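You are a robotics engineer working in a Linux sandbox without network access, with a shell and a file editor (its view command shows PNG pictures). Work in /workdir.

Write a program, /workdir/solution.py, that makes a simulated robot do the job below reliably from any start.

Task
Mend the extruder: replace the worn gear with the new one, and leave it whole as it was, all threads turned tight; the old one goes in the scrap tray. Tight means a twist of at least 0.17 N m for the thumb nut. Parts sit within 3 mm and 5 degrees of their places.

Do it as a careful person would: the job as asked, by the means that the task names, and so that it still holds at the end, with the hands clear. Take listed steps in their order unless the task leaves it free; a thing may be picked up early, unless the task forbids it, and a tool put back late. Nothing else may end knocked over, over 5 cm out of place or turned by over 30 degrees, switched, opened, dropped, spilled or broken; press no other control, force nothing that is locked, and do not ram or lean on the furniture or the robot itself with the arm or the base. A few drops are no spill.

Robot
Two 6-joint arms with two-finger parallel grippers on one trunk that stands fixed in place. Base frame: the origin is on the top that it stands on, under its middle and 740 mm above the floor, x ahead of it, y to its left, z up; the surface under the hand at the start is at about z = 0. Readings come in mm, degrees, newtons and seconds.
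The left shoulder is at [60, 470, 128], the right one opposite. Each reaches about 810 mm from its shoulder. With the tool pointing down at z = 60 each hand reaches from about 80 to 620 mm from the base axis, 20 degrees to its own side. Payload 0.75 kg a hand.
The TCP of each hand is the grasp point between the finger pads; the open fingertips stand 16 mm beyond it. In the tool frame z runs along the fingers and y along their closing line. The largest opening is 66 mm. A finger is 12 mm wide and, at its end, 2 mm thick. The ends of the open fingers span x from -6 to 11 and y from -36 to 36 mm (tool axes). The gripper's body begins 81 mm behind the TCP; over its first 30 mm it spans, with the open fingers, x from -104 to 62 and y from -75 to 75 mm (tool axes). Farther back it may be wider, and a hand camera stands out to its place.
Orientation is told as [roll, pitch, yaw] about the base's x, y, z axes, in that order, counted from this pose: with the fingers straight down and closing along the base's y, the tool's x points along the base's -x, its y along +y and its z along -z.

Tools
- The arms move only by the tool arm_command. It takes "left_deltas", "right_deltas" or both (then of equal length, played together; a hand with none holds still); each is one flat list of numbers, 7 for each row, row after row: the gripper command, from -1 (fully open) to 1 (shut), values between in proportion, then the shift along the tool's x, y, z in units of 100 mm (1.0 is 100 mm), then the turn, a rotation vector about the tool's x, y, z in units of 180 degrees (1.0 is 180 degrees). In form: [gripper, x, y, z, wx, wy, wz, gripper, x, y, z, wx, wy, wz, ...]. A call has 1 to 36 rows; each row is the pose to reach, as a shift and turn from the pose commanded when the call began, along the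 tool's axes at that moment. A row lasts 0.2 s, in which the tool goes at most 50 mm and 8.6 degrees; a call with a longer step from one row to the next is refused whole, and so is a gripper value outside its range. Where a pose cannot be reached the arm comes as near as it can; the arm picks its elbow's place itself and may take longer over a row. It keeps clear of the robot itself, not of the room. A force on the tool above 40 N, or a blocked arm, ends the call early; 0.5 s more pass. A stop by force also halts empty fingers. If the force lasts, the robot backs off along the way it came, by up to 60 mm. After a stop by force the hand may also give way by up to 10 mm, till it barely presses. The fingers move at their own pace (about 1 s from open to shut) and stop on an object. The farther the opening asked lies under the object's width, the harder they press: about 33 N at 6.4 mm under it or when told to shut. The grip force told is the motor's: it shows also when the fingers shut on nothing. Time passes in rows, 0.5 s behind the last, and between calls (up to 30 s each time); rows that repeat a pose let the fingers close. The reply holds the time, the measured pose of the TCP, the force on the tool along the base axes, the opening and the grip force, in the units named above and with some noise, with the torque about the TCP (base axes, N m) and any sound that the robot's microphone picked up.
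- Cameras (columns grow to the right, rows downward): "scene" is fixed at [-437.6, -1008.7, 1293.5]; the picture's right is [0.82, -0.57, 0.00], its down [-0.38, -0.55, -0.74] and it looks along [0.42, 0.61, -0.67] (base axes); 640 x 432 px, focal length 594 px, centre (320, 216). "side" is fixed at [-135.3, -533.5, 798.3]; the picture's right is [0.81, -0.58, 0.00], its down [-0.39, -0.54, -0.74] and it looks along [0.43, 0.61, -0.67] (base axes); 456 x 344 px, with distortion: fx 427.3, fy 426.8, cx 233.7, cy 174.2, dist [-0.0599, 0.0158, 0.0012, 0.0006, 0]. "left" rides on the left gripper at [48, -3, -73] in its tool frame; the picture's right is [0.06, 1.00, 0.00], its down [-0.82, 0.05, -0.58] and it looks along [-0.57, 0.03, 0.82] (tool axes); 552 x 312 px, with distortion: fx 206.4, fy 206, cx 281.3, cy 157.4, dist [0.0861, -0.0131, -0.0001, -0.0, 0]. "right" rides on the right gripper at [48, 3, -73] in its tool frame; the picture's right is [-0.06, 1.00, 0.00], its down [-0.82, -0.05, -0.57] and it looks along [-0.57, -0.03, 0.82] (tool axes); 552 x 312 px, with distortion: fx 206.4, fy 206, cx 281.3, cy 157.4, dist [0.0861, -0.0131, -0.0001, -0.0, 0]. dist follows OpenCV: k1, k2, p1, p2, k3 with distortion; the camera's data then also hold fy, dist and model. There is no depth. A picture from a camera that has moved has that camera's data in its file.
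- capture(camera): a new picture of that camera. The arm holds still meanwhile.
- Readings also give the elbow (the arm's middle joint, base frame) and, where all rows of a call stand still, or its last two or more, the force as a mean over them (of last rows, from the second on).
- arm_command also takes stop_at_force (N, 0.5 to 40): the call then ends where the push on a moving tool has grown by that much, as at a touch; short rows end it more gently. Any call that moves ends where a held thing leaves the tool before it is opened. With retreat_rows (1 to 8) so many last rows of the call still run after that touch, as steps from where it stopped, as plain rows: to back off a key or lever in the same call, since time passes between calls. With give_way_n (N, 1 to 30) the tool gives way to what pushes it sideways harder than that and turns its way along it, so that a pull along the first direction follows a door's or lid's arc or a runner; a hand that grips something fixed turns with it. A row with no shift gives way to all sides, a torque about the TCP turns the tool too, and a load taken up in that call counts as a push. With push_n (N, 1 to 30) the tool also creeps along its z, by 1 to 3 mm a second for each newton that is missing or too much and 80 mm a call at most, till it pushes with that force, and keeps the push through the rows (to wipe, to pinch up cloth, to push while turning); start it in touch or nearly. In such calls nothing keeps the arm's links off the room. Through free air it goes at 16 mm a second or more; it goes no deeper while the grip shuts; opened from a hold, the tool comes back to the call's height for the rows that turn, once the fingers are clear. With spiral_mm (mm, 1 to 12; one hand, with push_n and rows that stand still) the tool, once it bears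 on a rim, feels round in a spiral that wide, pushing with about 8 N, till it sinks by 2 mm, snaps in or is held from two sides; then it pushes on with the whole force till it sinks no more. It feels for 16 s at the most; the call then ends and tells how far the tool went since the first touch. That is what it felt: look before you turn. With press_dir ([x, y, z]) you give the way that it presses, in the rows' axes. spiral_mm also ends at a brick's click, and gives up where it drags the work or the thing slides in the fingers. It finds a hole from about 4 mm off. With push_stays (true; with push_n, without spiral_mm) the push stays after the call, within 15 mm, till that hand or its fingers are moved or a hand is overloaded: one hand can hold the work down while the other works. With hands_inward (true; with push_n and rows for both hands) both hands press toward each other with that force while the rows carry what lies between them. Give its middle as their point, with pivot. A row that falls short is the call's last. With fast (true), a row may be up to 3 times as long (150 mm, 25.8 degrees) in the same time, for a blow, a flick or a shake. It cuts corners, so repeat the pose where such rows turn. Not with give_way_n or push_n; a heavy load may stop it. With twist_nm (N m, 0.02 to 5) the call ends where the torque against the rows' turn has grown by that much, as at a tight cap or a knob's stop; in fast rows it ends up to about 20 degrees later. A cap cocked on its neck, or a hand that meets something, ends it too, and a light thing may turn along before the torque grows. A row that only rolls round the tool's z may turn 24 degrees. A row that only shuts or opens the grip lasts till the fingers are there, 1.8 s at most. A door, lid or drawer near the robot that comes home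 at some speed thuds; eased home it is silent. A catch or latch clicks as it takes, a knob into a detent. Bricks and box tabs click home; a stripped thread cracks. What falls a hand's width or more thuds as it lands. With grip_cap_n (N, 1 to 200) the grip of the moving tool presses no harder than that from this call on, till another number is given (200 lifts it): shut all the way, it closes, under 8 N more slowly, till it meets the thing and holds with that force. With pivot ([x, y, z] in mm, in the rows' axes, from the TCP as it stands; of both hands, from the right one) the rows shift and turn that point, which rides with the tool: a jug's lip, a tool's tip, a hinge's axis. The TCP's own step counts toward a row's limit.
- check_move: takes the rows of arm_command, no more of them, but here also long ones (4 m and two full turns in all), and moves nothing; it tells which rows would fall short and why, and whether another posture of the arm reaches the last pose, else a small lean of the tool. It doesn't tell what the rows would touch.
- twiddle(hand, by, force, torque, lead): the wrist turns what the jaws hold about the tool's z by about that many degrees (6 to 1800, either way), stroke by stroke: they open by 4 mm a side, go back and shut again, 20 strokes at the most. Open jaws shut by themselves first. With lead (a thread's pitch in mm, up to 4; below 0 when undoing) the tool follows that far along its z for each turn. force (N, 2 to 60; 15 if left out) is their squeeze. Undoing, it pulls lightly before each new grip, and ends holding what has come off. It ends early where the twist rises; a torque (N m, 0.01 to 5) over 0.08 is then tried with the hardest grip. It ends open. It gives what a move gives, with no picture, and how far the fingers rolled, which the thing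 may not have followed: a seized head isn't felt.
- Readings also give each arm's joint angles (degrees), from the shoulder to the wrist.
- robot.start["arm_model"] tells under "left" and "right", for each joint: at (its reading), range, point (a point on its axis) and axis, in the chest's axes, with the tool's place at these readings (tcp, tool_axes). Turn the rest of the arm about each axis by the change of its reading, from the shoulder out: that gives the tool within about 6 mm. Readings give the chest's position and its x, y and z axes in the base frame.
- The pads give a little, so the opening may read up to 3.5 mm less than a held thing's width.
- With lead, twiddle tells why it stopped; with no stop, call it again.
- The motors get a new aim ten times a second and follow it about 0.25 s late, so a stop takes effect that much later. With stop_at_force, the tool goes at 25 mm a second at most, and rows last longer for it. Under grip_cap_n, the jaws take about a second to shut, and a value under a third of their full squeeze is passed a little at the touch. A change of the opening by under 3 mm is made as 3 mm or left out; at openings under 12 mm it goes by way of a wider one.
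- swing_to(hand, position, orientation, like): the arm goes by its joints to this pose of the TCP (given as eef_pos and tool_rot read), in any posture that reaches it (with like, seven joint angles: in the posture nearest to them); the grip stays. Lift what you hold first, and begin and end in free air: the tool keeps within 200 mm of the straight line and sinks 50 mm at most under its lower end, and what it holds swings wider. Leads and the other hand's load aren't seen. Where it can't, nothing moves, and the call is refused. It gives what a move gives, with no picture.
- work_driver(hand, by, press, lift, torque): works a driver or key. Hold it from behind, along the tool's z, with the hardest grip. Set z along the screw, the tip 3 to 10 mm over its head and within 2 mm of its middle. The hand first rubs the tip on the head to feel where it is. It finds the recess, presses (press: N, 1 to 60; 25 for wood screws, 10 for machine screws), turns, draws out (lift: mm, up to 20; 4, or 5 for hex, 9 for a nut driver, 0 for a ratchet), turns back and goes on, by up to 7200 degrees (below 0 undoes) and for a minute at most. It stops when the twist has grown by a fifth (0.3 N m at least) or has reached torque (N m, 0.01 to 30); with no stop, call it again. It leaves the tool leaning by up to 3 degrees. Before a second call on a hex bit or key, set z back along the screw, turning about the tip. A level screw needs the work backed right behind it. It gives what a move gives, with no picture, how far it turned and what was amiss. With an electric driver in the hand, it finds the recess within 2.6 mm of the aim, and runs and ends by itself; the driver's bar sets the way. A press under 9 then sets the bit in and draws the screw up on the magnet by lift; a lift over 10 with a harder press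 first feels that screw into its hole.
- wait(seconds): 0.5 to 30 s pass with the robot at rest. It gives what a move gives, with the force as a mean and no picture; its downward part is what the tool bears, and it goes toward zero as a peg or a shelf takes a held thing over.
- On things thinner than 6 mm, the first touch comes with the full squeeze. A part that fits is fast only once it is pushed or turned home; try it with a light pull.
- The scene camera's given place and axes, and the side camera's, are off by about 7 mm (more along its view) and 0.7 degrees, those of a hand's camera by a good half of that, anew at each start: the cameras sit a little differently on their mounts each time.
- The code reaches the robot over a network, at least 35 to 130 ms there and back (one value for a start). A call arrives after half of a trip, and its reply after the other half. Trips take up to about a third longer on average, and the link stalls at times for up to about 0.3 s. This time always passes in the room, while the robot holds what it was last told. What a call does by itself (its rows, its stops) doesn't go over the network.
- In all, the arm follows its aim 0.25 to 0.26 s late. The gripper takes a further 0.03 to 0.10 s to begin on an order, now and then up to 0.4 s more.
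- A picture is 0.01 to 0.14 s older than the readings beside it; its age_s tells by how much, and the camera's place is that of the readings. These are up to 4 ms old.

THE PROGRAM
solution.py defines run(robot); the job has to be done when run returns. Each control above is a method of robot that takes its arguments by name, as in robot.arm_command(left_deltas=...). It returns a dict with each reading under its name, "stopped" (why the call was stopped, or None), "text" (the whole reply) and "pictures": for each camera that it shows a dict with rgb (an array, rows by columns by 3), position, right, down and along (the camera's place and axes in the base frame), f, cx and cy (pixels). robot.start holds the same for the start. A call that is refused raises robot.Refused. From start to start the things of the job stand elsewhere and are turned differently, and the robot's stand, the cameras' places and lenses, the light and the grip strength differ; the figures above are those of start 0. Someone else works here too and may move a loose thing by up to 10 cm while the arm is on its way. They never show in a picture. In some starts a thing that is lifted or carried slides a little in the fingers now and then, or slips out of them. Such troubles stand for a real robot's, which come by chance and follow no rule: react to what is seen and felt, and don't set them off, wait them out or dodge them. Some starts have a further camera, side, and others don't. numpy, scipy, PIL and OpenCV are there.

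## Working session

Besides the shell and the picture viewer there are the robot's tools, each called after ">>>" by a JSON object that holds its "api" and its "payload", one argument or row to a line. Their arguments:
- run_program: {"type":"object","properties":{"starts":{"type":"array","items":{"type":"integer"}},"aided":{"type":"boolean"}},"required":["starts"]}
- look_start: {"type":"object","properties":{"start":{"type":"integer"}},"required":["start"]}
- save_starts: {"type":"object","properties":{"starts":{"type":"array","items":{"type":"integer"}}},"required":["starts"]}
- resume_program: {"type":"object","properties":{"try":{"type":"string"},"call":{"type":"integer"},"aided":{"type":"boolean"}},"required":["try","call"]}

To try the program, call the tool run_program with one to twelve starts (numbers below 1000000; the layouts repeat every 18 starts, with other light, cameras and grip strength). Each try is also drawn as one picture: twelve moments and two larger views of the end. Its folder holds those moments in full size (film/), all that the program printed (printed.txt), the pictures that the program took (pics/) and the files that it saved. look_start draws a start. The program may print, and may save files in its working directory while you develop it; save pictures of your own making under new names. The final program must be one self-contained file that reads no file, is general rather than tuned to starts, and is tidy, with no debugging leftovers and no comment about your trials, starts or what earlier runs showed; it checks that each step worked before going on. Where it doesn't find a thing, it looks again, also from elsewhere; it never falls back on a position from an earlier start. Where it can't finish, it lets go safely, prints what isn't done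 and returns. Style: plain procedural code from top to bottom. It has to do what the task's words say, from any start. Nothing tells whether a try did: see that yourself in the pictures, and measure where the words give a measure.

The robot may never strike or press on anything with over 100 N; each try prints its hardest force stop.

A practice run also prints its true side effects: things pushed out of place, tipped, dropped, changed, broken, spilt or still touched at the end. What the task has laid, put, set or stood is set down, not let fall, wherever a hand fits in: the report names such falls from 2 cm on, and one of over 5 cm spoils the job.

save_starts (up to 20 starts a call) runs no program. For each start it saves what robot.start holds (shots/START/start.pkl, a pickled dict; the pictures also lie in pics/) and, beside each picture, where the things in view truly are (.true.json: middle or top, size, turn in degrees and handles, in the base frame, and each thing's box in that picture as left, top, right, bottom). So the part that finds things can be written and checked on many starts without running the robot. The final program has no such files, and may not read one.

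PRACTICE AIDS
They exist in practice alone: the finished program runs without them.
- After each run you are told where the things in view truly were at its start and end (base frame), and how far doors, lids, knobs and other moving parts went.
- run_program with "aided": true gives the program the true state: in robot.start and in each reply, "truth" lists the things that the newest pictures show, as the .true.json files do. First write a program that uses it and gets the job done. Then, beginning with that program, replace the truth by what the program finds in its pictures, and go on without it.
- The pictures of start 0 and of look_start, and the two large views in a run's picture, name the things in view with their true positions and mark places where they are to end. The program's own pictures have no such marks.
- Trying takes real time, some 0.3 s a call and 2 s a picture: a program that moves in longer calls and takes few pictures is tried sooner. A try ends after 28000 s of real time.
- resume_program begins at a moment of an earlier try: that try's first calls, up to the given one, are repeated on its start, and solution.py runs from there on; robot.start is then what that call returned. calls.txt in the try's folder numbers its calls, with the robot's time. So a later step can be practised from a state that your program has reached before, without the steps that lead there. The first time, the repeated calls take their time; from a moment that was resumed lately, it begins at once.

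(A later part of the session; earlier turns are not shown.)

```bash
cd /workdir && cat dev/job.py
```

```text
# ---------------------------------------------------------------- room for the hands

SHOULDER = {"left": np.array([60.0, 470.0]), "right": np.array([60.0, -470.0])}
REACH = 550.0
SAFE = 132.0
PAD = 3.0

def other(hand):
    return "left" if hand == "right" else "right"

def stretch(hand, T):
    return np.linalg.norm(T[..., :2, 3] - SHOULDER[hand], axis=-1)

def nearest(T):
    return min(SIDE, key=lambda hand: stretch(hand, T))

def hand_for(T):
    """The hand that does most of the work, unless that place is far for it and nearer for the other."""
    main = nearest(pose("extruder"))
    return main if stretch(main, T) < 530 else nearest(T)

def wrist(hand, T):
    """How far the wrist is rolled from its middle when the tool points down."""
    out = T[..., :2, 3] - SHOULDER[hand]
    angle = np.arctan2(-T[..., 1, 0], -T[..., 0, 0]) - np.arctan2(out[..., 1], out[..., 0])
    return (np.degrees(angle) + 180) % 360 - 180

def heights(skip):
    """How high things stand over each cell of the table."""
    H = S.leaflet.copy()
    for place, radius, height in (((0, 0), 50, 70), ((0, 0), 32, 900), (SHOULDER["left"], 115, 300),
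                                  (SHOULDER["right"], 115, 300)):
        H = np.maximum(H, height * (np.linalg.norm(GRID - place, axis=2) < radius))
    for name, thing in S.thing.items():
        if name not in skip and thing.state in ("loose", "fitted", "perched"):
            T = pose(name)
            xy = (GRID - T[:2, 3]) @ T[:2, :2]
            for s in thing.shape:
                H = np.maximum(H, (T[2, 3] + s["z"][1]) * inside(s, xy))
    return H.astype(np.float32)

def widened(H, mm):
    size = 2 * int(round(mm / CELL)) + 1
    return cv2.dilate(H, cv2.getStructuringElement(cv2.MORPH_ELLIPSE, (size, size)))

def hand_points(opening):
    """Points on the fingers, the camera and the underside of the gripper's body."""
    box = lambda x0, x1, y, up: [(a, b, TIP - up) for a in np.linspace(x0, x1, int((x1 - x0) / 12) + 2)
                                 for b in np.linspace(-y, y, int(y / 6) + 2)]
    points = box(-104, 62, 75, 97) + box(30, 65, 25, 76)
    for up in (0, 15, 30, 45, 60, 80):
        points += box(-3 - 0.4 * up, 10 + 0.2 * up, opening / 2 + 3 + 0.5 * up, up)
    return np.array(points)

def underside(name):
    rim = np.vstack([outline(s, np.array([0, 0, 500.0]), 8)[0] for s in S.thing[name].shape]) * [1, 1, 0]
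    return np.vstack([rim, rim / 2])

def placed(poses, points):
    return np.einsum("nij,kj->nki", poses[:, :3, :3], points) + poses[:, None, :3, 3]

def room(poses, points, H):
    """For each pose of the tool, by how many mm its points clear all that stands."""
    P, clear = placed(poses, points), np.zeros(len(poses))
    for margin in (4, 9, 15, 22, 30):
        wide = widened(H, margin)[cell(P[..., :2])]
        clear[((wide == 0) | (P[..., 2] > wide + min(margin, 12))).all(1)] = margin
    return clear

def free_spot(hand, name, shared):
    """A place on the table for the held part; a shared one is in reach of both hands."""
    part = S.thing[name]
    level = flat(0, 0, 0, heading(inv(part.hold)))
    hold = inv(upright(*inv(part.hold)[:2, 3], part.tip, 0))
    xy = GRID[::5, ::5].reshape(-1, 2)
    xy = xy[(xy[:, 0] > 95) & (np.abs(np.linalg.norm(xy - SHOULDER[hand], axis=1) - 370) < REACH - 370)]
    tools = np.array([upright(0, 0, part.tip, yaw) for yaw in range(0, 360, 30)])[None].repeat(len(xy), 0)
    tools[..., :2, 3] = xy[:, None]
    tools = tools.reshape(-1, 4, 4)
    both = stretch(other(hand), tools) < REACH
    cost = np.linalg.norm(tools[:, :2, 3] - home(name)[:2, 3], axis=1) + 0.4 * np.abs(wrist(hand, tools))
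    cost += 2 * np.maximum(stretch(hand, tools) - 470, 0) + 3 * np.maximum(170 - np.hypot(*tools[:, :2, 3].T), 0)
    cost += 1000 * (np.abs(wrist(hand, tools)) > 140)
    cost += 1000 * ~both + 2 * np.maximum(stretch(other(hand), tools) - 500, 0) if shared else 120 * both
    order = np.argsort(cost)[:6000]
    points = np.vstack([hand_points(part.opening), carry(hold @ inv(level), underside(name))])
    clear = room(tools[order], points, heights([name]))
    best = np.argmin(cost[order] + 15 * (30 - clear) + 2000 * (clear == 0))
    log('   spot', name, tools[order[best]][:2, 3], 'wrist', wrist(hand, tools[order[best]]), 'clear', clear[best], 'cost', cost[order[best]])
    return tools[order[best]] @ hold @ inv(level)

def grip(name, yaw):
    """The tool's pose on a part. The thin cover is taken deeper where there is room under it."""
    part = S.thing[name]
    tip = -3.5 if name == "cover" and part.state != "loose" else part.tip
    return pose(name) @ upright(0, 0, tip, yaw) @ flat(-PAD if part.period else 0, 0, 0)

def grip_yaw(hand, name):
    part = S.thing[name]
    yaws = np.array(part.yaws if part.period or part.state != "loose" else range(0, 360, 15))
    tools = np.array([grip(name, yaw) for yaw in yaws])
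    cost = np.abs(wrist(hand, tools)) + 1000 * (np.abs(wrist(hand, tools)) > 165)
    if part.state == "loose":
        cost += 10 * (30 - room(tools, hand_points(part.opening), heights([name, tray_under(pose(name))])))
        cost += np.abs(wrist(hand, home(name) @ inv(pose(name)) @ tools)) if part.period else 0
        cost += 100 * ~np.isin(yaws, part.yaws) if name == "knob" else 0
    return yaws[cost.argmin()]

# ---------------------------------------------------------------- moving about and looking

def travel(hand, T):
    """Go to a pose over all that stands. A held part is carried no higher than it must."""
    name, A = held_by(hand), tool(hand)
    g = gap(A, T)
    if np.hypot(*g[:2]) < 10 and abs(g[5]) < 15:
        return move(hand, T, 12)
    g[5] = (heading(T) - heading(A) + 180) % 360 - 180
    g[5] += 360 * round((wrist(hand, T) - wrist(hand, A) - g[5]) / 360)
    t = np.linspace(0, 1, int(max(np.hypot(*g[:2]) / 5, abs(g[5]) / 4)) + 2)
    lean_from, lean_to = (flat(0, 0, 0, -heading(B)) @ frame(B[:3, :3]) for B in (A, T))
    at = lambda k: flat(*(A[:3, 3] + k * g[:3]), heading(A) + k * g[5]) @ part_way(lean_from, gap(lean_from, lean_to), k)
    path = np.array([at(k) for k in t])
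    points = hand_points(width(hand))
    if name:
        points = np.vstack([points, carry(S.thing[name].hold, underside(name))])
    P = placed(path, points)
    under = np.clip(widened(heights([name]), 16)[cell(P[..., :2])], 18, 220)
    z = path[:, 2, 3] + (under + 20 - P[..., 2]).max(1)
    z = z if name else np.maximum(z, np.maximum(path[:, 2, 3], SAFE + TIP))
    rise(hand, z[0] - 8)
    z[0], z[-1] = max(z[0], tool(hand)[2, 3]), max(z[-1], T[2, 3])
    z = (z - 12 * np.abs(np.arange(len(z))[:, None] - np.arange(len(z)))).max(1)
    rise(hand, z[0] - 14)
    steps = np.hypot(np.hypot(*g[:2]) * t[1], np.diff(z)) / (12 if name else 30)
    rows = np.r_[0, np.cumsum(np.maximum(steps, abs(g[5]) * t[1] / 7.5))]
    ks = np.r_[np.interp(np.linspace(0, rows[-1], int(rows[-1]) + 2), rows, t), 1]
    play(hand, [aim_for(hand, raised(at(k), np.interp(k, t, z) - at(k)[2, 3])) for k in ks])
    if z[-1] > T[2, 3] + 3:
        move(hand, T, 12 if name else 18)

def rest(hand):
    T = upright(250, 330 * SIDE[hand], 250, 0)
    if np.linalg.norm(gap(tool(hand), T)[:3]) > 30:
        travel(hand, T)

def hover(hand, xy, tip_z, yaw, back):
    """Look at a place from some mm behind it, or from as near as reach and room allow."""
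    rest(other(hand))
    out = xy - back * spin([0, 0, yaw])[:2, 0] - SHOULDER[hand]
    far = np.clip(np.linalg.norm(out), 190, np.sqrt(595 ** 2 - (tip_z + 88) ** 2))
    tools = np.array([upright(*(SHOULDER[hand] + unit(out) * (far - k)), tip_z, yaw) for k in range(0, 200, 20)])
    tools[:, 0, 3] = np.maximum(tools[:, 0, 3], 130)
    T = tools[np.argmax(room(tools, hand_points(66), heights([])) >= 22)]
    travel(hand, T @ flat(0, 0, 0, wrist(hand, T) - np.clip(wrist(hand, T), -160, 160)))
    return look(hand)

def fixed_views(pictures):
    return [(make_view(pictures[name]), camera_frame(pictures[name])) for name in S.fixed]

def overview():
    """Fresh pictures from the fixed cameras, with the arms out of the way."""
    for hand in SIDE:
        rest(hand)
    return fixed_views({name: S.robot.capture(camera=name)["pictures"][name] for name in S.fixed})

def views_for(hand, name):
    """Hand pictures that may show a thing: where it was, where the fixed cameras suggest, then all over."""
    back = 20 if name == "extruder" else 65 if "tray" in name else 35
    if S.thing[name].state != "unseen":
        xy = pose(name)[:2, 3]
        yaw = yaw_of(pose(name)) + 90 if name == "extruder" else 0
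        yaw += 180 * (abs(wrist(hand, upright(*xy, 0, yaw))) > 140)
        for turn in (0, 80, -80, 180):
            yield hover(hand, xy, 175, yaw + turn, back)
    found, visited = [item for view, cam in overview() for item in guesses(view, cam, name)], []
    for score, T in sorted(found, key=lambda item: -item[0]):
        if score > 0.2 and len(visited) < 3 and all(np.linalg.norm(gap(T, A)[:2]) > 50 for A in visited):
            visited.append(T)
            yield hover(hand_for(T), T[:2, 3], 150, 0, back)
    for hand, side in SIDE.items():
        for x, y in ((250, 330), (220, 180), (220, 30)):
            for yaw in (0, -90, 90):
                yield hover(hand, np.array([x, y * side]), 200, yaw, 0)

def find(hand, name):
    """Make sure by a hand's camera where a thing stands, searching farther and farther afield."""
    thing = S.thing[name]
    for view in views_for(hand, name):
        if thing.state == "lost":
            observe(view, "extruder")
            if gauge(view, name, np.arange(0, thing.entry + 3, 4)):
                return
            thing.state = "lost"
        if thing.seen_by and observe(view, name) or search(view, name):
            return
    raise Again(f"the {name} is nowhere to be seen")

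def make_sure(name):
    """Find the extruder and this thing again if there is reason to doubt their places."""
    for n in ("extruder", name):
        thing = S.thing[n]
        if thing.state in ("unseen", "lost", "loose") and not thing.seen_by:
            for hand in SIDE:
                if not held_by(hand) and thing.state == "lost":
                    open_to(hand, min(width(hand) + 25, 66))
            find(hand_for(pose(n)), n)

def get_to_know(hand, name):
    """Each arm has errors of its own, so a thing that only the other hand has seen gets a look from afar."""
    if hand not in S.thing[name].seen_by:
        find(hand, name)

def survey():
    """Find the extruder and the trays roughly, then the extruder well."""
    S.fixed = [name for name in ("scene", "side") if name in S.robot.start["pictures"]]
    for hand in SIDE:
        rise(hand, 235, 25)
    views = overview() + fixed_views(S.robot.start["pictures"])
    for name in ("extruder", "scrap tray", "spares tray"):
        score, T = max((item for view, cam in views for item in guesses(view, cam, name)), key=lambda item: item[0])
        log('   rough', name, score, T[:2, 3], yaw_of(T))
        if score > 0.25:
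            lay(name, T, 20, 6)
    make_sure("extruder")
    hand = hand_for(pose("extruder"))
    for turn in (45, 90):
        view = hover(hand, pose("extruder")[:2, 3], SAFE, yaw_of(pose("extruder")) + turn, 0)
        confirm(view, "extruder")
    slopes_seen = []
    for view, cam in views:
        score, T = min(guesses(view, cam, "extruder")[:2], key=lambda item: abs(gap(item[1], pose("extruder"))[5]))
        error = gap(T, pose("extruder"))[:2]
        if score > 0.25 and np.linalg.norm(error) < 80:
            slopes_seen.append(leaflet_heights(view, frame(p=[*error, 0]) @ cam))
    S.leaflet = max(slopes_seen, key=np.sum, default=S.leaflet)
    for name in ("scrap tray", "spares tray"):
        make_sure(name)
    lay("new gear", pose("spares tray"), 25, 5, TRAY_FLOOR)

# ---------------------------------------------------------------- taking and setting down

def confirm(view, name, surely=False):
    """Give the step up if a picture shows that a thing is no longer in its place."""
    if held_by(view["hand"]):
        observe_held(view, held_by(view["hand"]))
    seen = observe(view, name)
    if seen is False or surely and not seen:
        S.thing[name].seen_by.clear()
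        raise Again(f"the {name} is not where it was")

def reach_for(hand, name):
    """Bring the open fingers round a part, looking on the way."""
    part = S.thing[name]
    subject = name if part.state == "loose" else "extruder"
    over = part.entry + 12 if subject == "extruder" else part.shape[-1]["z"][1] - part.tip + 18
    rest(other(hand))
    get_to_know(hand, subject)
    yaw = grip_yaw(hand, name)
    S.arm[hand].grip = 1 - part.opening / 33
    travel(hand, raised(grip(name, yaw), over + (20 if subject == "extruder" else 45)))
    confirm(look(hand), subject, True)
    move(hand, raised(grip(name, yaw), over), 10)
    confirm(look(hand), subject)
    settle(hand, raised(grip(name, yaw), over - 5), 1.5, 3)
    confirm(look(hand), subject)
    shift(hand, gap(tool(hand), grip(name, yaw))[2] + 3)
    confirm(look(hand), subject)
    settle(hand, grip(name, yaw), 0.8, 0.7)
    if np.abs(gap(tool(hand), grip(name, yaw))[:3]).max() > 2.5:
        S.thing[subject].seen_by.clear()
        raise Again(f"the fingers can't get round the {name}")

def shut_on(hand, name):
    part = S.thing[name]
    ease(hand)
    open_to(hand, 0)
    if abs(width(hand) - part.width) > 2.5:
        open_to(hand, part.opening)
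        lay(name, pose(name), 10, 10)
        part.state = "lost"
        raise Again(f"the fingers didn't shut on the {name} as they should")

def lift(hand, name):
    """Draw the gripped part straight up, off the table or its pins."""
    part, start = S.thing[name], tool(hand)[2, 3]
    hold = inv(tool(hand)) @ pose(name)
    square = round(heading(inv(hold)) / 90) * 90 if part.period else heading(inv(hold))
    pinned, part.state = part.state != "loose", hand
    part.gripped = part.hold = frame(upright(0, 0, 0, square)[:3, :3].T, hold[:3, 3] * [1, 0, 1])
    if pinned:
        loosen(S.thing["extruder"].slots, [1, 1, 1])
        draw_off(hand, name)
    rise(hand, max(start + 18, tool(hand)[2, 3] + 6), 5)
    observe_held(look(hand), name)

def draw_off(hand, name):
    """Raise the held part till it is off its pins, but let go rather than lift the extruder by it."""
    part = S.thing[name]
    for _ in range(8):
        missing = part.entry + 3 - off_home(name)[2]
        if missing < 0:
            return
        shift(hand, min(missing + 3, 6 if "nut" in name else 15), 2.5)
        if S.now[hand + "_wrist_force"][2] < (-11.5 if "nut" in name else -15):
            break
    move(hand, tool(hand), 5)
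    let_go(hand, name, "perched")
    raise Again(f"the {name} doesn't come off")

def let_go(hand, name, state):
    """Open the fingers on a part that sits on its pins."""
    part = S.thing[name]
    part.play = flat(0, 0, max(off_home(name)[2], 0))
    part.state = state
    open_to(hand, part.opening)

def take(hand, name):
    reach_for(hand, name)
    shut_on(hand, name)
    lift(hand, name)

def set_down(hand, name, T):
    """Lower the held part till it touches, let go and see that it lies there."""
    part = S.thing[name]
    over = lambda: min(pose(name)[2, 3], tips(hand)[2]) - T[2, 3]
    travel(hand, raised(T @ inv(part.hold), 38))
    observe_held(look(hand), name)
    move(hand, raised(T @ inv(part.hold), 18), 10)
    settle(hand, raised(T @ inv(part.hold), 8), 2.5, 2, 4)
    for _ in range(4):
        shift(hand, -over() - 10, 3, stop_at_force=3)
        if over() < 2:
            break
    log('   down', pose(name)[:3, 3])
    lay(name, pose(name), 2, 3, T[2, 3])
    open_to(hand, part.opening)
    rise(hand, tool(hand)[2, 3] + 50, 8)
    observe(look(hand), name)
    make_sure(name)

def fetch(hand, name):
    """Get a part into this hand, by way of the other and the table if it is out of reach."""
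    part = S.thing[name]
    if part.state not in SIDE:
        take(hand if stretch(hand, pose(name)) < REACH else nearest(pose(name)), name)
    if part.state == other(hand):
        set_down(other(hand), name, free_spot(other(hand), name, True))
        take(hand, name)

# ---------------------------------------------------------------- the thumb nuts

STROKE = 270.0
STROKE_RISE = 0.6
THREAD = 5.2

def grip_nut(hand, name, roll_to):
    """Open, wind the wrist back, see how high the nut stands and shut on it squarely. Tells that height."""
    part = S.thing[name]
    open_to(hand, part.opening)
    roll(hand, wrist(hand, tool(hand)) - roll_to)
    view = look(hand)
    confirm(view, "extruder")
    gauge(view, name, [part.play[2, 3]])
    height = float(np.clip(part.play[2, 3], 0, THREAD + 1))
    part.play = flat(0, 0, height)
    settle(hand, home(name) @ upright(0, 0, max(height + 1.5, 4), heading(inv(home(name)) @ tool(hand))), 0.8, 1, 5)
    shut_on(hand, name)
    loosen(S.thing["extruder"].slots, [0.7, 0.7, 0.5])
    return height

def unscrew(hand, name):
    part = S.thing[name]
    reach_for(hand, name)
    counted = part.play[2, 3]
    for _ in range(18):
        height = grip_nut(hand, name, -STROKE / 2)
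        roll(hand, -STROKE, STROKE_RISE)
        counted += STROKE_RISE
        part.play = flat(0, 0, min(height + STROKE_RISE, THREAD))
        if counted > THREAD + 0.7 and height > THREAD - 1.6:
            part.play = flat(0, 0, THREAD)
            return lift(hand, name)
    raise Again(f"the {name} doesn't come loose")

def twist_home(hand, name):
    """Turn the gripped nut on by small steps. Tells the greatest torque with which it resisted."""
    felt = []
    while len(felt) < 5 and max(felt, default=0) < 0.27:
        roll(hand, 3.5)
        felt.append(S.robot.wait(seconds=1.0)[hand + "_moment"][2])
    log('   felt', felt)
    return max(felt)

def tighten(hand, name):
    """Run a nut that sits on its stud down, then turn it till it resists well above what is asked."""
    part, best = S.thing[name], 0
    for _ in range(16):
        height = grip_nut(hand, name, STROKE / 2)
        part.play = flat(0, 0, max(height - STROKE_RISE, 0))
        if roll(hand, STROKE, -STROKE_RISE, 22 if height > 1.6 else 9, twist_nm=0.15)["stopped"]:
            for tries in (1, 2, 3, 4):
                grip_nut(hand, name, STROKE / 2)
                torque = twist_home(hand, name)
                best = max(best, torque)
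                if torque < 0.12:
                    break
                if torque > 0.26 or tries == 4 and best > 0.22:
                    return open_to(hand, part.opening)
    raise Again(f"the {name} doesn't get tight")

# ---------------------------------------------------------------- fitting parts

def off_home(name):
    return carry(inv(home(name)), pose(name)[:3, 3])

def tooth_phase(view, name):
    """Where the teeth of the held gear lie, in degrees of its own frame."""
    angles = np.radians(np.arange(0, 360, 1.0))
    rim = np.c_[22.6 * np.cos(angles), 22.6 * np.sin(angles), np.full(360, 8.0)]
    uv = pixels(view["pic"], plane(carry(inv(camera(view["hand"])) @ pose(name), rim)))[None]
    light, shown = sample(view["log"], uv)[0].mean(1), sample(view["free"], uv)[0] > 0.99
    light = light - gaussian_filter1d(light, 5, mode="wrap")
    wave = (light * np.exp(30j * angles))[shown].sum()
    log('   phase', np.degrees(np.angle(wave)) / 30, abs(wave) / np.abs(light[shown]).sum())
    return np.degrees(np.angle(wave)) / 30

def feel_down(hand, name, goal):
    """Lower the held part in small steps. Tells whether it got onto all its pins."""
    stalls = 0
    while off_home(name)[2] > S.thing[name].deep and stalls < 4:
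        height = off_home(name)[2]
        coax(hand, goal(height - 1.5))
        stalls = stalls + 1 if off_home(name)[2] > height - 0.3 else 0
        log('   at', off_home(name))
    return stalls < 4

def insert(hand, name):
    """Bring the held part over its pins, down to its seat, and let go."""
    part, turn = S.thing[name], 0.0
    goal = lambda height: raised(home(name), height) @ flat(0, 0, 0, turn) @ inv(part.hold)
    if not part.period:
        yaw = min(part.yaws, key=lambda a: abs(wrist(hand, home(name) @ upright(0, 0, 0, a))))
        turn = yaw - heading(inv(part.hold))
    rest(other(hand))
    travel(hand, goal(part.entry + 22))
    view = look(hand)
    confirm(view, "extruder")
    if name == "new gear":
        turn += (6 - tooth_phase(view, name) - turn + 6) % 12 - 6
    settle(hand, goal(part.entry + 7), 1, 1.5, 5)
    confirm(look(hand), "extruder")
    settle(hand, goal(part.entry + 2), 0.5, 0.8, 8)
    confirm(look(hand), "extruder")
    on_stud = lambda: "nut" in name and off_home(name)[2] < 9
    if not feel_down(hand, name, goal) and not on_stud():
        log('   stalled', off_home(name)); snap(hand)
        if name == "new gear" and off_home(name)[2] < 11:
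            play(hand, [S.arm[hand].aim @ flat(0, 0, 0, a) for a in (2, 4, 6, 4, 2, 0, -2, -4, -6, -4, -2, 0)], push_n=2)
        else:
            press(hand, 6, spiral_mm=3)
    for newtons in (20, 25) if name == "knob" else (2,) if "nut" in name else (4, 8):
        if not on_stud() and (off_home(name)[2] > 1.5 or newtons in (4, 20)):
            press(hand, newtons)
    loosen(S.thing["extruder"].slots, [1, 1, 1])
    log('   seat', off_home(name))
    if off_home(name)[2] > 2.5 and not on_stud():
        draw_off(hand, name)
        raise Again(f"the {name} doesn't go down to its seat")
    let_go(hand, name, "perched")
    if "nut" in name:
        part.play = flat(0, 0, THREAD)

def inspect(hand, name):
    """Look whether a part that was let go sits in its place."""
    part = S.thing[name]
    rise(hand, SAFE + TIP - 8, 8)
    open_to(hand, 66)
    view = look(hand)
    confirm(view, "extruder")
    if not gauge(view, name, [0]) and not gauge(view, name, np.arange(0, part.entry + 3, 4)):
        lay(name, home(name), 30, 30)
        part.state = "lost"
        raise Again(f"the {name} is not to be seen in its place")
    if part.play[2, 3] > 2 or np.abs(turn_of(part.play)).max() > 3.5:
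        raise Again(f"the {name} doesn't sit right")
    part.state, part.play = "fitted", flat(*part.play[:2, 3], 0) if part.period else np.eye(4)

# ---------------------------------------------------------------- the job

def take_off(name):
    part = S.thing[name]
    make_sure(name)
    if part.state in ("fitted", "perched"):
        (unscrew if "nut" in name else take)(hand_for(home(name)), name)
    if part.state in SIDE:
        set_down(part.state, name, free_spot(part.state, name, False))

def scrap(name):
    part, hand = S.thing[name], nearest(pose("scrap tray"))
    make_sure(name)
    if part.state != "loose" or tray_under(pose(name)) != "scrap tray":
        get_to_know(hand, "scrap tray")
        fetch(hand, name)
        T = flat(*pose("scrap tray")[:2, 3], TRAY_FLOOR, -heading(inv(part.hold)))
        set_down(hand, name, T)
    if tray_under(pose(name)) != "scrap tray":
        raise Again(f"the {name} is not in the scrap tray")

def put_on(name):
    part, hand = S.thing[name], hand_for(home(name))
    make_sure(name)
    get_to_know(hand, "extruder")
    if part.state == "perched" and "nut" in name:
        reach_for(hand, name)
    elif part.state != "perched" or part.play[2, 3] > 2 or np.abs(turn_of(part.play)).max() > 3.5:
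        fetch(hand, name)
        insert(hand, name)
    elif np.linalg.norm(gap(tool(hand), home(name))[:2]) > 30:
        hover(hand, home(name)[:2, 3], SAFE, yaw_of(home(name)) + 90, 0)
    if "nut" in name:
        tighten(hand, name)
    inspect(hand, name)

def clear_hands():
    for hand in SIDE:
        if held_by(hand):
            set_down(hand, held_by(hand), free_spot(hand, held_by(hand), False))
        rest(hand)

def attempt(step, *what, tries=8):
    for k in range(tries):
        try:
            for hand in SIDE:
                if S.arm[hand].grip > 0.99 and not held_by(hand):
                    open_to(hand, width(hand) + 12)
            step(*what)
            checkpoint((step.__name__ + "_" + "".join(what)).replace(" ", ""))
            return
        except Again as trouble:
            log('!!', trouble)
            checkpoint(f"again_{int(S.now['time'])}")
            if k == tries - 1:
                raise

def run(robot):
    begin(robot)
    try:
        attempt(survey)
        for name in ("knob", "nut A", "nut B", "cover", "lever"):
            attempt(take_off, name)
        attempt(scrap, "worn gear")
        for name in ("new gear", "lever", "cover", "nut A", "nut B", "knob"):
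            attempt(put_on, name)
    except Again as trouble:
        print("Not done:", trouble)
    attempt(clear_hands)
```

```bash
cd /workdir && cat dev/vis.py dev/kin.py dev/parts.py dev/find.py
```

```text
import numpy as np, cv2
from scipy.ndimage import gaussian_filter1d
from scipy.spatial.transform import Rotation as Rot

# ---------------------------------------------------------------- frames

def frame(R=None, p=(0, 0, 0)):
    T = np.eye(4)
    T[:3, :3] = np.eye(3) if R is None else R
    T[:3, 3] = p
    return T

def spin(w):
    return Rot.from_rotvec(np.asarray(w, float), degrees=True).as_matrix()

def turn_of(R):
    return Rot.from_matrix(R[:3, :3]).as_rotvec(degrees=True)

def flat(x, y, z, yaw=0.0):
    return frame(spin([0, 0, yaw]), [x, y, z])

def raised(T, mm):
    return frame(p=[0, 0, mm]) @ T

def inv(T):
    return frame(T[:3, :3].T, -T[:3, :3].T @ T[:3, 3])

def carry(T, P):
    return np.asarray(P, float) @ T[:3, :3].T + T[:3, 3]

def unit(v):
    return v / (np.linalg.norm(v, axis=-1, keepdims=True) + 1e-12)

def pixels(pic, xy):
    k1, k2, p1, p2, k3 = pic.get("dist", (0, 0, 0, 0, 0))
    x, y = xy[..., 0], xy[..., 1]
    r2 = np.minimum(x * x + y * y, 3.0)
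    k = 1 + r2 * (k1 + r2 * (k2 + r2 * k3))
    u = x * k + 2 * p1 * x * y + p2 * (r2 + 2 * x * x)
    v = y * k + p1 * (r2 + 2 * y * y) + 2 * p2 * x * y
    return np.stack([pic["f"] * u + pic["cx"], pic.get("fy", pic["f"]) * v + pic["cy"]], -1)

def plane(Q):
    return Q[..., :2] / np.maximum(Q[..., 2:], 5.0)

def sample(img, uv):
    uv = uv.astype(np.float32)
    return cv2.remap(img, uv[..., 0], uv[..., 1], cv2.INTER_LINEAR, borderMode=cv2.BORDER_REPLICATE)

# ---------------------------------------------------------------- shapes

TONES = {"table": (170, 140, 100), "base": (62, 63, 66), "deck": (108, 108, 112), "hole": (70, 42, 14), "black": (25, 25, 27),
         "orange": (185, 85, 28), "green": (45, 125, 50), "brass": (165, 128, 36), "blue": (35, 70, 150),
         "steel": (150, 148, 148), "white": (195, 188, 182), "brown": (95, 75, 55), "tray": (105, 105, 110),
         "red": (165, 35, 35)}

def slab(x0, x1, y0, y1, z0, z1, r, tone, holes=(), edges=True, pitch=0.0, rough=1.0):
    """An upright prism with round corners. pitch: that of the teeth on its rim; rough: how ragged that is."""
    return dict(c=np.array([x0 + x1, y0 + y1]) / 2, h=np.array([x1 - x0, y1 - y0]) / 2 - r, r=r, z=(z0, z1),
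                tone=tone, holes=holes, edges=edges, pitch=pitch, rough=rough)

def disc(x, y, r, z0, z1, tone, **more):
    return slab(x - r, x + r, y - r, y + r, z0, z1, r, tone, **more)

def inside(s, xy):
    q = np.maximum(np.abs(xy - s["c"]) - s["h"], 0)
    ok = (q * q).sum(-1) <= s["r"] ** 2
    for x, y, r in s["holes"]:
        ok &= (xy[..., 0] - x) ** 2 + (xy[..., 1] - y) ** 2 > r * r
    return ok

def rim_pattern(s, gap):
    """Places round a slab: the corner or side that each lies on, and its outward normal."""
    place, normal = [], []
    for k in range(4):
        corner = np.array([(1, 1), (-1, 1), (-1, -1), (1, -1)][k], float)
        before = np.array([(1, -1), (1, 1), (-1, 1), (-1, -1)][k], float)
        n = int(np.linalg.norm((corner - before) * s["h"]) / gap)
        for t in (np.arange(n) + 0.5) / max(n, 1):
            place.append(before + t * (corner - before))
            normal.append(k * np.pi / 2)
        n = int(round(s["r"] * np.pi / 2 / gap * 1.5))
        for t in (np.arange(n) + 0.5) / max(n, 1):
            place.append(corner)
            normal.append((k + t) * np.pi / 2)
    return np.array(place).reshape(-1, 2), np.c_[np.cos(normal), np.sin(normal)]

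def outline(s, eye, gap):
    """Points on the edges of a slab as seen from the eye, and the way that each edge runs."""
    place, normal = rim_pattern(s, gap)
    rings = [(s["c"] + place * s["h"] + s["r"] * normal, normal)]
    for x, y, r in s["holes"]:
        a = np.linspace(0, 2 * np.pi, int(9 * r / gap) + 4, endpoint=False)
        n = np.c_[np.cos(a), np.sin(a)]
        rings.append(([x, y] + r * n, n))
    P, D = [], []
    for xy, n in rings:
        for z in set(s["z"]):
            P.append(np.c_[xy, np.full(len(xy), z)])
            D.append(np.c_[-n[:, 1], n[:, 0], np.zeros(len(n))])
    count = int((s["z"][1] - s["z"][0]) / gap * 1.5)
    zs = np.linspace(*s["z"], count + 2)[1:-1]
    for corner in {tuple(np.array(k) * (s["h"] > 0.01)) for k in ((1, 1), (-1, 1), (-1, -1), (1, -1))}:
        c = s["c"] + corner * s["h"]
        d = eye[:2] - c
        for side in (-1, 1):
            a = np.arctan2(d[1], d[0]) + side * np.arccos(min(1, s["r"] / (np.hypot(*d) + 1e-9)))
            P.append(np.c_[np.tile(c + s["r"] * np.array([np.cos(a), np.sin(a)]), (count, 1)), zs])
            D.append(np.tile([0, 0, 1.0], (count, 1)))
    return np.vstack(P), np.vstack(D)

def cast(bodies, xy):
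    """Which face each sight line meets first: twice the slab's number, plus one for its side; -2 for none."""
    rays = np.c_[xy, np.ones(len(xy))]
    best, label, k = np.full(len(xy), 1e9), np.full(len(xy), -2), 0
    for shape, T in bodies:
        eye, d = inv(T)[:3, 3], rays @ T[:3, :3]
        dz = np.where(np.abs(d[:, 2]) < 1e-6, 1e-6, d[:, 2])
        for s in shape:
            mid = np.r_[s["c"], np.mean(s["z"])] - eye
            reach = np.linalg.norm(np.r_[s["h"] + s["r"], (s["z"][1] - s["z"][0]) / 2])
            near = np.flatnonzero(np.linalg.norm(np.cross(unit(d), mid), axis=1) < reach)
            zs = np.linspace(s["z"][1], s["z"][0], int((s["z"][1] - s["z"][0]) / 1.5) + 2)
            t = (zs - eye[2]) / dz[near, None]
            t = np.where(inside(s, eye[:2] + t[..., None] * d[near, None, :2]) & (t > 0), t, 1e9)
            first, depth = t.argmin(1), t.min(1)
            hit = depth < best[near]
            best[near[hit]], label[near[hit]] = depth[hit], 2 * k + (first[hit] > 0)
            k += 1
    return label

def model_edges(view, bodies):
    """The clean, visible edges of the first body, with the colour step that each should show."""
    shape, T = bodies[0]
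    pic, eye = view["pic"], inv(T)[:3, 3]
    px = 1.0 / pic["f"]
    slabs = [s for b, _ in bodies for s in b]
    P, D, own = [], [], []
    for k, s in enumerate(shape):
        if s["edges"]:
            p, d = outline(s, eye, 4.5 * px * np.linalg.norm(np.r_[s["c"], s["z"][1]] - eye))
            P.append(p), D.append(d), own.append(np.full(len(p), k))
    P, D, own = np.vstack(P), np.vstack(D), np.concatenate(own)
    Q = carry(T, P)
    xy = plane(Q)
    along = (plane(carry(T, P + 0.05 * D)) - xy) / 0.05
    smear = np.maximum(np.array([s["pitch"] for s in slabs])[own] * np.linalg.norm(along, axis=1) / px, 3)
    n = unit(np.c_[along[:, 1], -along[:, 0]])
    ok = (Q[:, 2] > 20) & (np.abs(xy) < 1.5).all(1)
    ok &= sample(view["free"], pixels(pic, xy)[None])[0] > 0.99
    P, own, xy, n, smear = P[ok], own[ok], xy[ok], n[ok], smear[ok]
    probes = np.array([-2.4, -0.5, 0.5, 2.4])
    L = cast(bodies, (xy[:, None] + probes[:, None] * px * n[:, None]).reshape(-1, 2)).reshape(-1, 4)
    tone = np.log(np.array([TONES[s["tone"]] for s in slabs] + [TONES["table"]], float))
    look = tone[L // 2] - 0.4 * (L % 2)[..., None]
    step = look[:, 2] - look[:, 1]
    ok = (L[:, 1] != L[:, 2]) & ((L[:, 1] // 2 == own) | (L[:, 2] // 2 == own))
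    ok &= (np.abs(look[:, 0] - look[:, 1]).max(1) < 0.1) & (np.abs(look[:, 3] - look[:, 2]).max(1) < 0.1)
    mirror = np.array([s["tone"] == "brass" for s in slabs] + [False])[L // 2] & (L % 2 == 1)
    ok &= (np.linalg.norm(step, axis=1) > 0.45) & ~mirror.any(1)
    return dict(P=P[ok], n=n[ok], step=step[ok], smear=smear[ok], rough=np.array([s["rough"] for s in slabs])[own[ok]])

def edge_scores(view, xy, n, step, smear, offsets):
    pic = view["pic"]
    along = np.c_[-n[:, 1], n[:, 0]] * np.reshape(smear, (-1, 1)) / pic["f"]
    line = xy[:, None] + offsets[:, None] * n[:, None] / pic["f"]
    profile = np.mean([sample(view["rgb"], pixels(pic, line + k * along[:, None])) for k in np.arange(-2, 3) / 5], 0)
    dx = offsets[1] - offsets[0]
    slope = gaussian_filter1d(profile, 0.6 / dx, axis=1, order=1, mode="nearest") / dx
    g = slope / (profile + 12)
    hue = np.linalg.norm(step - step.mean(1, keepdims=True), axis=1, keepdims=True)
    unlit = np.where(hue > np.abs(step.mean(1, keepdims=True)), 1.0, 0.55)
    g = g - unlit[:, None] * g.mean(2, keepdims=True)
    want = unit(step - unlit * step.mean(1, keepdims=True))
    match = (g * want[:, None]).sum(2)
    score = np.maximum(match, 0) ** 2 / (np.linalg.norm(g, axis=2) + 1e-6)
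    return score * sample(view["free"], pixels(pic, line)), slope, profile

def find_edges(view, xy, n, step, smear, reach):
    """For each model edge, how far along its normal (px) the picture has it, and how clearly."""
    offsets = np.arange(-reach - 2.5, reach + 2.51, 0.25)
    score, slope, profile = edge_scores(view, xy, n, step, smear, offsets)
    rows = np.arange(len(xy))
    i = (np.sqrt(score) * np.exp(-0.5 * (offsets / (1.2 * reach)) ** 2))[:, 10:-10].argmax(1) + 10
    strength = score[rows, i]
    seen = unit(profile[rows, i + 6] - profile[rows, i - 6])
    rise = (slope * seen[:, None]).sum(2)
    j = i - 6 + rise[rows[:, None], i[:, None] + np.arange(-6, 7)].argmax(1)
    a, b, c = rise[rows, j - 2], rise[rows, j], rise[rows, j + 2]
    shift = offsets[j] + 0.25 * np.clip((a - c) / np.minimum(a - 2 * b + c, -1e-6), -1, 1)
    weight = np.clip((strength - 0.015) / 0.04, 0, 1) * np.clip(b / 10, 0, 1) * (np.abs(j - i) < 6)
    return shift, weight

def nudge(T, x, centre):
    R = spin(x[3:])
    return T @ frame(R, centre - R @ centre + x[:3])

def change(A, B, centre):
    """The nudge that takes A to B."""
    D = inv(A) @ B
    return np.r_[carry(D, centre) - centre, turn_of(D)]

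def fit_body(view, bodies, prior, doubt, centre, reaches=(7, 4, 3, 2, 1.5)):
    """Move the first body till its edges lie on the picture's. doubt: covariance of a nudge from the prior."""
    shape, f, W = bodies[0][0], view["pic"]["f"], np.linalg.inv(doubt)
    x = change(prior, bodies[0][1], centre)
    for reach in reaches:
        T = nudge(prior, x, centre)
        e = model_edges(view, [(shape, T)] + bodies[1:])
        if len(e["P"]) < 8:
            return dict(T=T, good=0.0, count=0, edges=0, surprise=0.0)
        across = lambda y: f * (plane(carry(nudge(prior, y, centre), e["P"])) * e["n"]).sum(1)
        shift, weight = find_edges(view, plane(carry(T, e["P"])), e["n"], e["step"], e["smear"],
                                   max(reach, e["rough"].max()))
        target = across(x) + shift
        J = np.array([(across(x + 0.01 * d) - across(x)) / 0.01 for d in np.eye(6)]).T
        for scale in np.geomspace(reach, max(0.4, reach / 5), 6):
            r = target - across(x)
            w = weight / (1 + (r / scale / e["rough"]) ** 2) ** 2 / (max(0.6, scale) * e["rough"]) ** 2
            H = J.T @ (J * w[:, None]) + W
            x = x + np.linalg.solve(H, J.T @ (w * r) - W @ x)
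    hit = (np.abs(target - across(x)) < 0.8 * e["rough"]) & (weight > 0.2)
    return dict(T=nudge(prior, x, centre), doubt=np.linalg.inv(H), good=hit.mean(), count=int(hit.sum()),
                edges=len(hit), surprise=np.sqrt(x @ W @ x), e=e, hit=hit)

def seek_body(view, bodies, span, yaws, centre):
    """Coarse search: the shift in the picture and the turn at which a body's edges fit best."""
    (shape, T0), pic = bodies[0], view["pic"]
    best = (-1.0, T0)
    soft = cv2.GaussianBlur(view["log"], (0, 0), 1.3)
    soft = soft - 0.55 * soft.mean(2, keepdims=True)
    grad = np.stack([cv2.Sobel(soft, cv2.CV_32F, 1, 0), cv2.Sobel(soft, cv2.CV_32F, 0, 1)], 2) / 8
    grad = grad * view["free"][..., None, None]
    grad = (grad / (np.sqrt((grad ** 2).sum((2, 3), keepdims=True)) + 0.03)).reshape(*soft.shape[:2], 6)
    grad = np.pad(grad, ((span, span), (span, span), (0, 0)))
    for yaw in yaws:
        T = nudge(T0, np.array([0, 0, 0, 0, 0, yaw], float), centre)
        e = model_edges(view, [(shape, T)] + bodies[1:])
        if len(e["P"]) < 8:
            continue
        uv = np.round(pixels(pic, plane(carry(T, e["P"])))).astype(int)
        want = unit(e["step"] - 0.55 * e["step"].mean(1, keepdims=True))
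        want = (e["n"][:, :, None] * want[:, None]).reshape(-1, 6).astype(np.float32)
        score = sum(np.maximum(grad[v:v + 2 * span + 1, u:u + 2 * span + 1] @ w, 0) ** 2
                    for (u, v), w in zip(uv, want)) / (len(uv) + 10)
        v, u = np.unravel_index(score.argmax(), score.shape)
        if score[v, u] > best[0]:
            mid = carry(T, e["P"]).mean(0)
            xy = plane(mid)
            scale = (pixels(pic, xy + 0.001) - pixels(pic, xy - 0.001)) / 0.002
            best = (score[v, u], frame(p=np.r_[(np.array([u, v]) - span) / scale * mid[2], 0]) @ T)
    return best[1]

FINGER = np.array([[8.75, 0.1, 16.4], [-1.3, -0.1, 16.0], [15.55, 16.7, -19.3], [-18.15, 4.6, -29.1]])

def make_view(pic, mount=None, width=66.0):
    rgb = np.asarray(pic["rgb"], np.float32)
    free = np.zeros(rgb.shape[:2], np.uint8)
    free[3:-3, 3:-3] = 1
    if mount is not None:
        for side in (-1, 1):
            a, b, c, d = FINGER * [1, side, 1] + [0, side * width / 2, 0]
            hub = np.array([21, side * (width / 2 + 8), -38.0])
            path = [b + 1.4 * (d - b), b, a, a + 0.8 * (c - a), hub, hub + [0, side * 45, 0]]
            path = np.vstack([np.linspace(p, q, 12) for p, q in zip(path, path[1:])])
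            uv = np.clip(pixels(pic, plane(carry(inv(mount), path))), -900, 1500)
            edge = pic["cx"] + side * 900
            uv = np.vstack([uv, [edge, uv[-1, 1]], [edge, 900], [uv[0, 0], 900]])
            cv2.fillPoly(free, [np.round(uv).astype(np.int32)], 0)
        free = cv2.erode(free, np.ones((5, 5), np.uint8))
    return dict(pic=pic, rgb=rgb, log=np.log(rgb + 12), free=free.astype(np.float32))

def finger_edges(width):
    P, D, out = [], [], []
    for side in (-1, 1):
        V = FINGER * [1, side, 1] + [0, side * width / 2, 0]
        for a, b, t, sign in ((0, 2, np.linspace(0.04, 0.7, 22), side), (0, 1, np.linspace(0.15, 0.85, 10), -side),
                              (1, 3, np.linspace(0.04, 0.8, 26), -side)):
            P.append(V[a] + t[:, None] * (V[b] - V[a]))
            D.append(np.tile(sign * unit(V[b] - V[a]), (len(t), 1)))
    return np.vstack(P), np.vstack(D)

def fit_mount(pics, guess):
    """The camera's true place on the hand, from the outline of the fingers in (picture, opening) pairs."""
    views = [(make_view(pic), *finger_edges(width)) for pic, width in pics]
    W = np.diag(1 / np.array([4, 4, 4, 0.5, 0.5, 0.5]) ** 2)
    seen = lambda x, P: plane(carry(inv(nudge(guess, x, np.zeros(3))), P))
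    step = np.tile([1.8, 1.6, 1.3], (len(views[0][1]), 1))

    def normals(x, P, D):
        along = unit(seen(x, P + 0.05 * D) - seen(x, P))
        return np.c_[along[:, 1], -along[:, 0]]

    view, P, D = views[0]
    f, n, x = view["pic"]["f"], normals(np.zeros(6), P, D), np.zeros(6)
    offsets = np.arange(-60, 60.1, 0.5)
    score = gaussian_filter1d(np.sqrt(edge_scores(view, seen(x, P), n, step, 3, offsets)[0]), 3, axis=1)
    grid = np.stack(np.meshgrid(*[np.arange(-12, 12.1, 1.0)] * 3), -1).reshape(-1, 3)
    Q = carry(inv(guess), P)
    shift = f * ((plane(Q - grid[:, None]) - plane(Q)) * n).sum(2)
    x[:3] = grid[score[np.arange(len(P)), np.clip(np.round(2 * shift + 120), 0, 240).astype(int)].sum(1).argmax()]
    for reach in (4, 3, 2, 1.5):
        normal = [normals(x, P, D) for _, P, D in views]
        across = lambda y: np.concatenate([f * (seen(y, P) * n).sum(1) for (_, P, _), n in zip(views, normal)])
        shift, weight = np.hstack([find_edges(v, seen(x, P), n, step, 3, reach) for (v, P, _), n in zip(views, normal)])
        target = across(x) + shift
        J = np.array([(across(x + 0.01 * d) - across(x)) / 0.01 for d in np.eye(6)]).T
        for scale in np.geomspace(reach, 0.4, 5):
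            r = target - across(x)
            w = weight / (1 + (r / scale) ** 2) ** 2 / 0.3 ** 2
            x = x + np.linalg.solve(J.T @ (J * w[:, None]) + W, J.T @ (w * r) - W @ x)
    return nudge(guess, x, np.zeros(3)), np.mean((np.abs(target - across(x)) < 0.6) & (weight > 0.2))

def camera_frame(pic):
    return frame(Rot.from_matrix(np.c_[pic["right"], pic["down"], pic["along"]]).as_matrix(), pic["position"])
JOINTS = [0, 1, 3, 4, 5, 6]
DOWN = np.diag([-1.0, 1.0, -1.0])

def read_tool(r, hand):
    return frame(Rot.from_euler("xyz", r[hand + "_tool_rot"], degrees=True).as_matrix() @ DOWN, r[hand + "_eef_pos"])

def chain(model, chest, q):
    """Tool frame and Jacobian (mm and degrees for each degree) at six joint angles."""
    T, axes, points = frame(p=chest), [], []
    for j, angle in zip(JOINTS, q):
        axis, point = unit(np.array(model["axis"][j])), np.array(model["point"][j])
        axes.append(T[:3, :3] @ axis), points.append(carry(T, point))
        R = spin(axis * (angle - model["at"][j]))
        T = T @ frame(R, point - R @ point)
    T = T @ frame(Rot.from_matrix(np.array(model["tool_axes"]).T).as_matrix(), model["tcp"])
    return T, np.vstack([np.radians(np.cross(axes, T[:3, 3] - np.array(points))).T, np.array(axes).T])

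def gap(A, B):
    return np.r_[B[:3, 3] - A[:3, 3], turn_of(B @ inv(A))]

def solve(model, chest, T, q):
    q = np.array(q, float)
    for _ in range(30):
        now, J = chain(model, chest, q)
        step = np.linalg.solve(J.T @ J + 1e-4 * np.eye(6), J.T @ gap(now, T))
        q += step * min(1, 20 / (np.abs(step).max() + 1e-9))
        if np.abs(step).max() < 1e-4:
            break
    return q
# ---------------------------------------------------------------- the things
# The extruder's frame: origin on the table under its middle, x along the base plate. A part's frame has the same
# axes when the part is fitted, and its origin at the bottom of the part where the fingers take it.

STUD_A, STUD_B, SHAFT, PIN, POST = (-66.0, 0.0), (42.0, 16.0), (-25.0, 0.0), (6.8, 0.0), (42.0, -16.0)
FRAME = [slab(-89.7, 89.7, -51.8, 51.8, 0, 9.4, 0.01, "base"), slab(-79.9, 66.1, -28, 28, 48.7, 54.8, 0.01, "deck"),
         slab(-72, 60, -20, 20, 9.4, 48.7, 0.01, "base", edges=False),
         disc(*SHAFT, 7.25, 57.5, 65.5, "brass", pitch=3.8),
         disc(*SHAFT, 3, 65.5, 101, "steel", edges=False), disc(*STUD_A, 9, 55, 80, "deck", edges=False),
         disc(*STUD_A, 2.5, 80, 97, "steel", edges=False), disc(*STUD_B, 2.5, 79, 97, "steel", edges=False),
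         disc(*STUD_B, 4, 55, 79.1, "steel", edges=False), disc(*POST, 4, 55, 79.1, "steel", edges=False)]
TRAY_FLOOR = 4.0
GEAR = dict(size=20, period=0, home=(*PIN, 57.5), entry=19.5, deep=5, tip=9.5, width=12.5, opening=30, yaws=(0, 180))
NUT = dict(shape=[disc(0, 0, 11.5, 0, 12.9, "brass"), disc(0, 0, 3.2, 13, 13, "hole")], size=11, period=0,
           entry=11, deep=7.5, tip=1.5, width=22.5, opening=36, yaws=(90, 270))

# size: how far its edges spread; period: of its outline in yaw, 0 if round; home: its place in the extruder;
# entry: how high over that it meets its pins; deep: the height at which all of them are in; tip: the height of the
# fingertips on it; width and opening: of the jaws; yaws: those of the tool that leave the fingers room.
KINDS = {
    "extruder": dict(shape=FRAME, size=50, period=360),
    "scrap tray": dict(shape=[slab(-80, 80, -80, 80, 16, 16, 12, "red")], size=25, period=90),
    "spares tray": dict(shape=[slab(-80, 80, -80, 80, 16, 16, 12, "tray")], size=25, period=90),
    "knob": dict(shape=[disc(0, 0, 13.65, 0, 17, "green")], size=13, period=0, home=(*SHAFT, 90.3), entry=10.7,
                 deep=7.5, tip=2, width=26.7, opening=39, yaws=(90, 270)),
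    "nut A": dict(NUT, home=(*STUD_A, 86)),
    "nut B": dict(NUT, home=(*STUD_B, 86)),
    "cover": dict(shape=[slab(-66.05, 68.05, -26, 26, 0, 6, 8.3, "orange", [(18.8, 0, 13.8)])], size=35, period=360,
                  home=(-12, 0, 80), entry=21, deep=13, tip=0.3, width=51, opening=64, yaws=(0, 180)),
    "lever": dict(shape=[slab(-9, 9, -28.8, 47, 0, 11.9, 5.3, "blue"), slab(-21, -6, 15, 27, 9.9, 11.9, 0.01, "blue"),
                         disc(-18.3, 21, 8, 2.9, 9.5, "white")], size=16, period=360, home=(42, -21, 67.1),
                  entry=30, deep=8, tip=1.5, width=17, opening=34, yaws=(90, 270)),
    "worn gear": dict(GEAR, size=10, shape=[disc(0, 0, 22.5, 5, 5, "brown", pitch=9, rough=4),
                                            disc(0, 0, 6.7, 5, 21.7, "brown", edges=False),
                                            disc(0, 0, 2.9, 21.8, 21.8, "black")]),
    "new gear": dict(GEAR, shape=[disc(0, 0, 20.8, 8, 8, "white", pitch=4.5), disc(0, 0, 6.7, 8, 21.7, "brass"),
                                  disc(0, 0, 2.9, 21.8, 21.8, "hole")]),
}
# ---------------------------------------------------------------- finding things by colour

CELL = 2.5
GRID = np.stack(np.meshgrid(np.arange(-40, 660, CELL), np.arange(-560, 660, CELL), indexing="ij"), -1)
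PALETTE = ("table", "orange", "red", "green", "blue", "brass", "white", "tray", "brown", "base", "black")
COLOUR_AXES = np.array([[1, -1, 0], [0, 1, -1], [0.2, 0.2, 0.2]]).T

def cell(xy):
    index = np.clip(np.round((xy - GRID[0, 0]) / CELL).astype(int), 0, np.array(GRID.shape[:2]) - 1)
    return index[..., 0], index[..., 1]

def from_above(view, cam, z):
    """The picture's log colours on the level plane at z, and where it shows that plane."""
    Q = carry(inv(cam), np.dstack([GRID, np.full(GRID.shape[:2], z)]))
    uv = np.clip(pixels(view["pic"], plane(Q)), -9, 2000)
    return sample(view["log"], uv), (sample(view["free"], uv) > 0.99) & (Q[..., 2] > 30)

def tone_map(view, cam, z, tone):
    """How surely each cell of that plane has the tone; the table's own colour gives the light."""
    colour, shown = from_above(view, cam, z)
    wood = shown & (colour[..., 0] - colour[..., 2] > 0.2) & (np.abs(colour[..., 0] - colour[..., 1] - 0.15) < 0.25)
    if wood.sum() < 200:
        return np.zeros(shown.shape), shown
    tones = np.log(np.array([TONES[t] for t in PALETTE]) + 12.0)
    colour = (colour[shown] - np.median(colour[wood], 0) + tones[0]) @ COLOUR_AXES
    apart = ((colour[:, None] - tones @ COLOUR_AXES) ** 2).sum(2)
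    odds = np.exp((apart.min(1, keepdims=True) - apart) / 0.02)
    sure = np.zeros(shown.shape)
    sure[shown] = odds[:, PALETTE.index(tone)] / odds.sum(1)
    return sure, shown

def spots(view, cam, shape, floor, period, count=3):
    """Where the picture has a top face of this colour and size: (score, pose), the best first, either way round."""
    top = [s for s in shape if s["tone"] == shape[0]["tone"]]
    sure, shown = tone_map(view, cam, floor + top[0]["z"][1], top[0]["tone"])
    n = int((np.linalg.norm(np.abs(top[0]["c"]) + top[0]["h"]) + top[0]["r"] + 25) / CELL)
    cells = CELL * np.stack(np.meshgrid(*[np.arange(-n, n + 1)] * 2, indexing="ij"), -1)
    yaws, scores = np.arange(0, max(period, 1), 7.5), []
    for yaw in yaws:
        face = np.any([inside(s, cells @ spin([0, 0, yaw])[:2, :2]) for s in top], 0).astype(np.float32)
        away = cv2.distanceTransform((1 - face).astype(np.uint8), cv2.DIST_L2, 3) * CELL
        ring = ((away > 7) & (away < 20)).astype(np.float32)
        scores.append(cv2.filter2D(sure - 0.3 * (shown - sure), -1, face / face.sum())
                      - cv2.filter2D(sure, -1, ring / ring.sum()))
    best, yaw, found = np.max(scores, 0), yaws[np.argmax(scores, 0)], []
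    for _ in range(count):
        i = np.unravel_index(best.argmax(), best.shape)
        found.append((best[i], flat(*GRID[i], floor, yaw[i])))
        if period == 360:
            found.append((best[i], found[-1][1] @ flat(*2 * top[0]["c"], 0, 180)))
        best[np.linalg.norm(GRID - GRID[i], axis=2) < CELL * n] = -1
    return found

def leaflet_heights(view, cam):
    """The big white leaflet as a slope that rises from its outline."""
    white = (tone_map(view, cam, 0, "white")[0] > 0.5).astype(np.uint8)
    _, label, stats, _ = cv2.connectedComponentsWithStats(cv2.morphologyEx(white, cv2.MORPH_CLOSE, np.ones((5, 5))))
    big = (stats[:, cv2.CC_STAT_AREA] * CELL ** 2 > 4000)[label] & (white > 0)
    hull = np.zeros_like(white)
    if big.any():
        cv2.fillConvexPoly(hull, cv2.convexHull(cv2.findNonZero(big.astype(np.uint8))), 1)
    return np.minimum(2 * CELL * cv2.distanceTransform(hull, cv2.DIST_L2, 3), 270)
```

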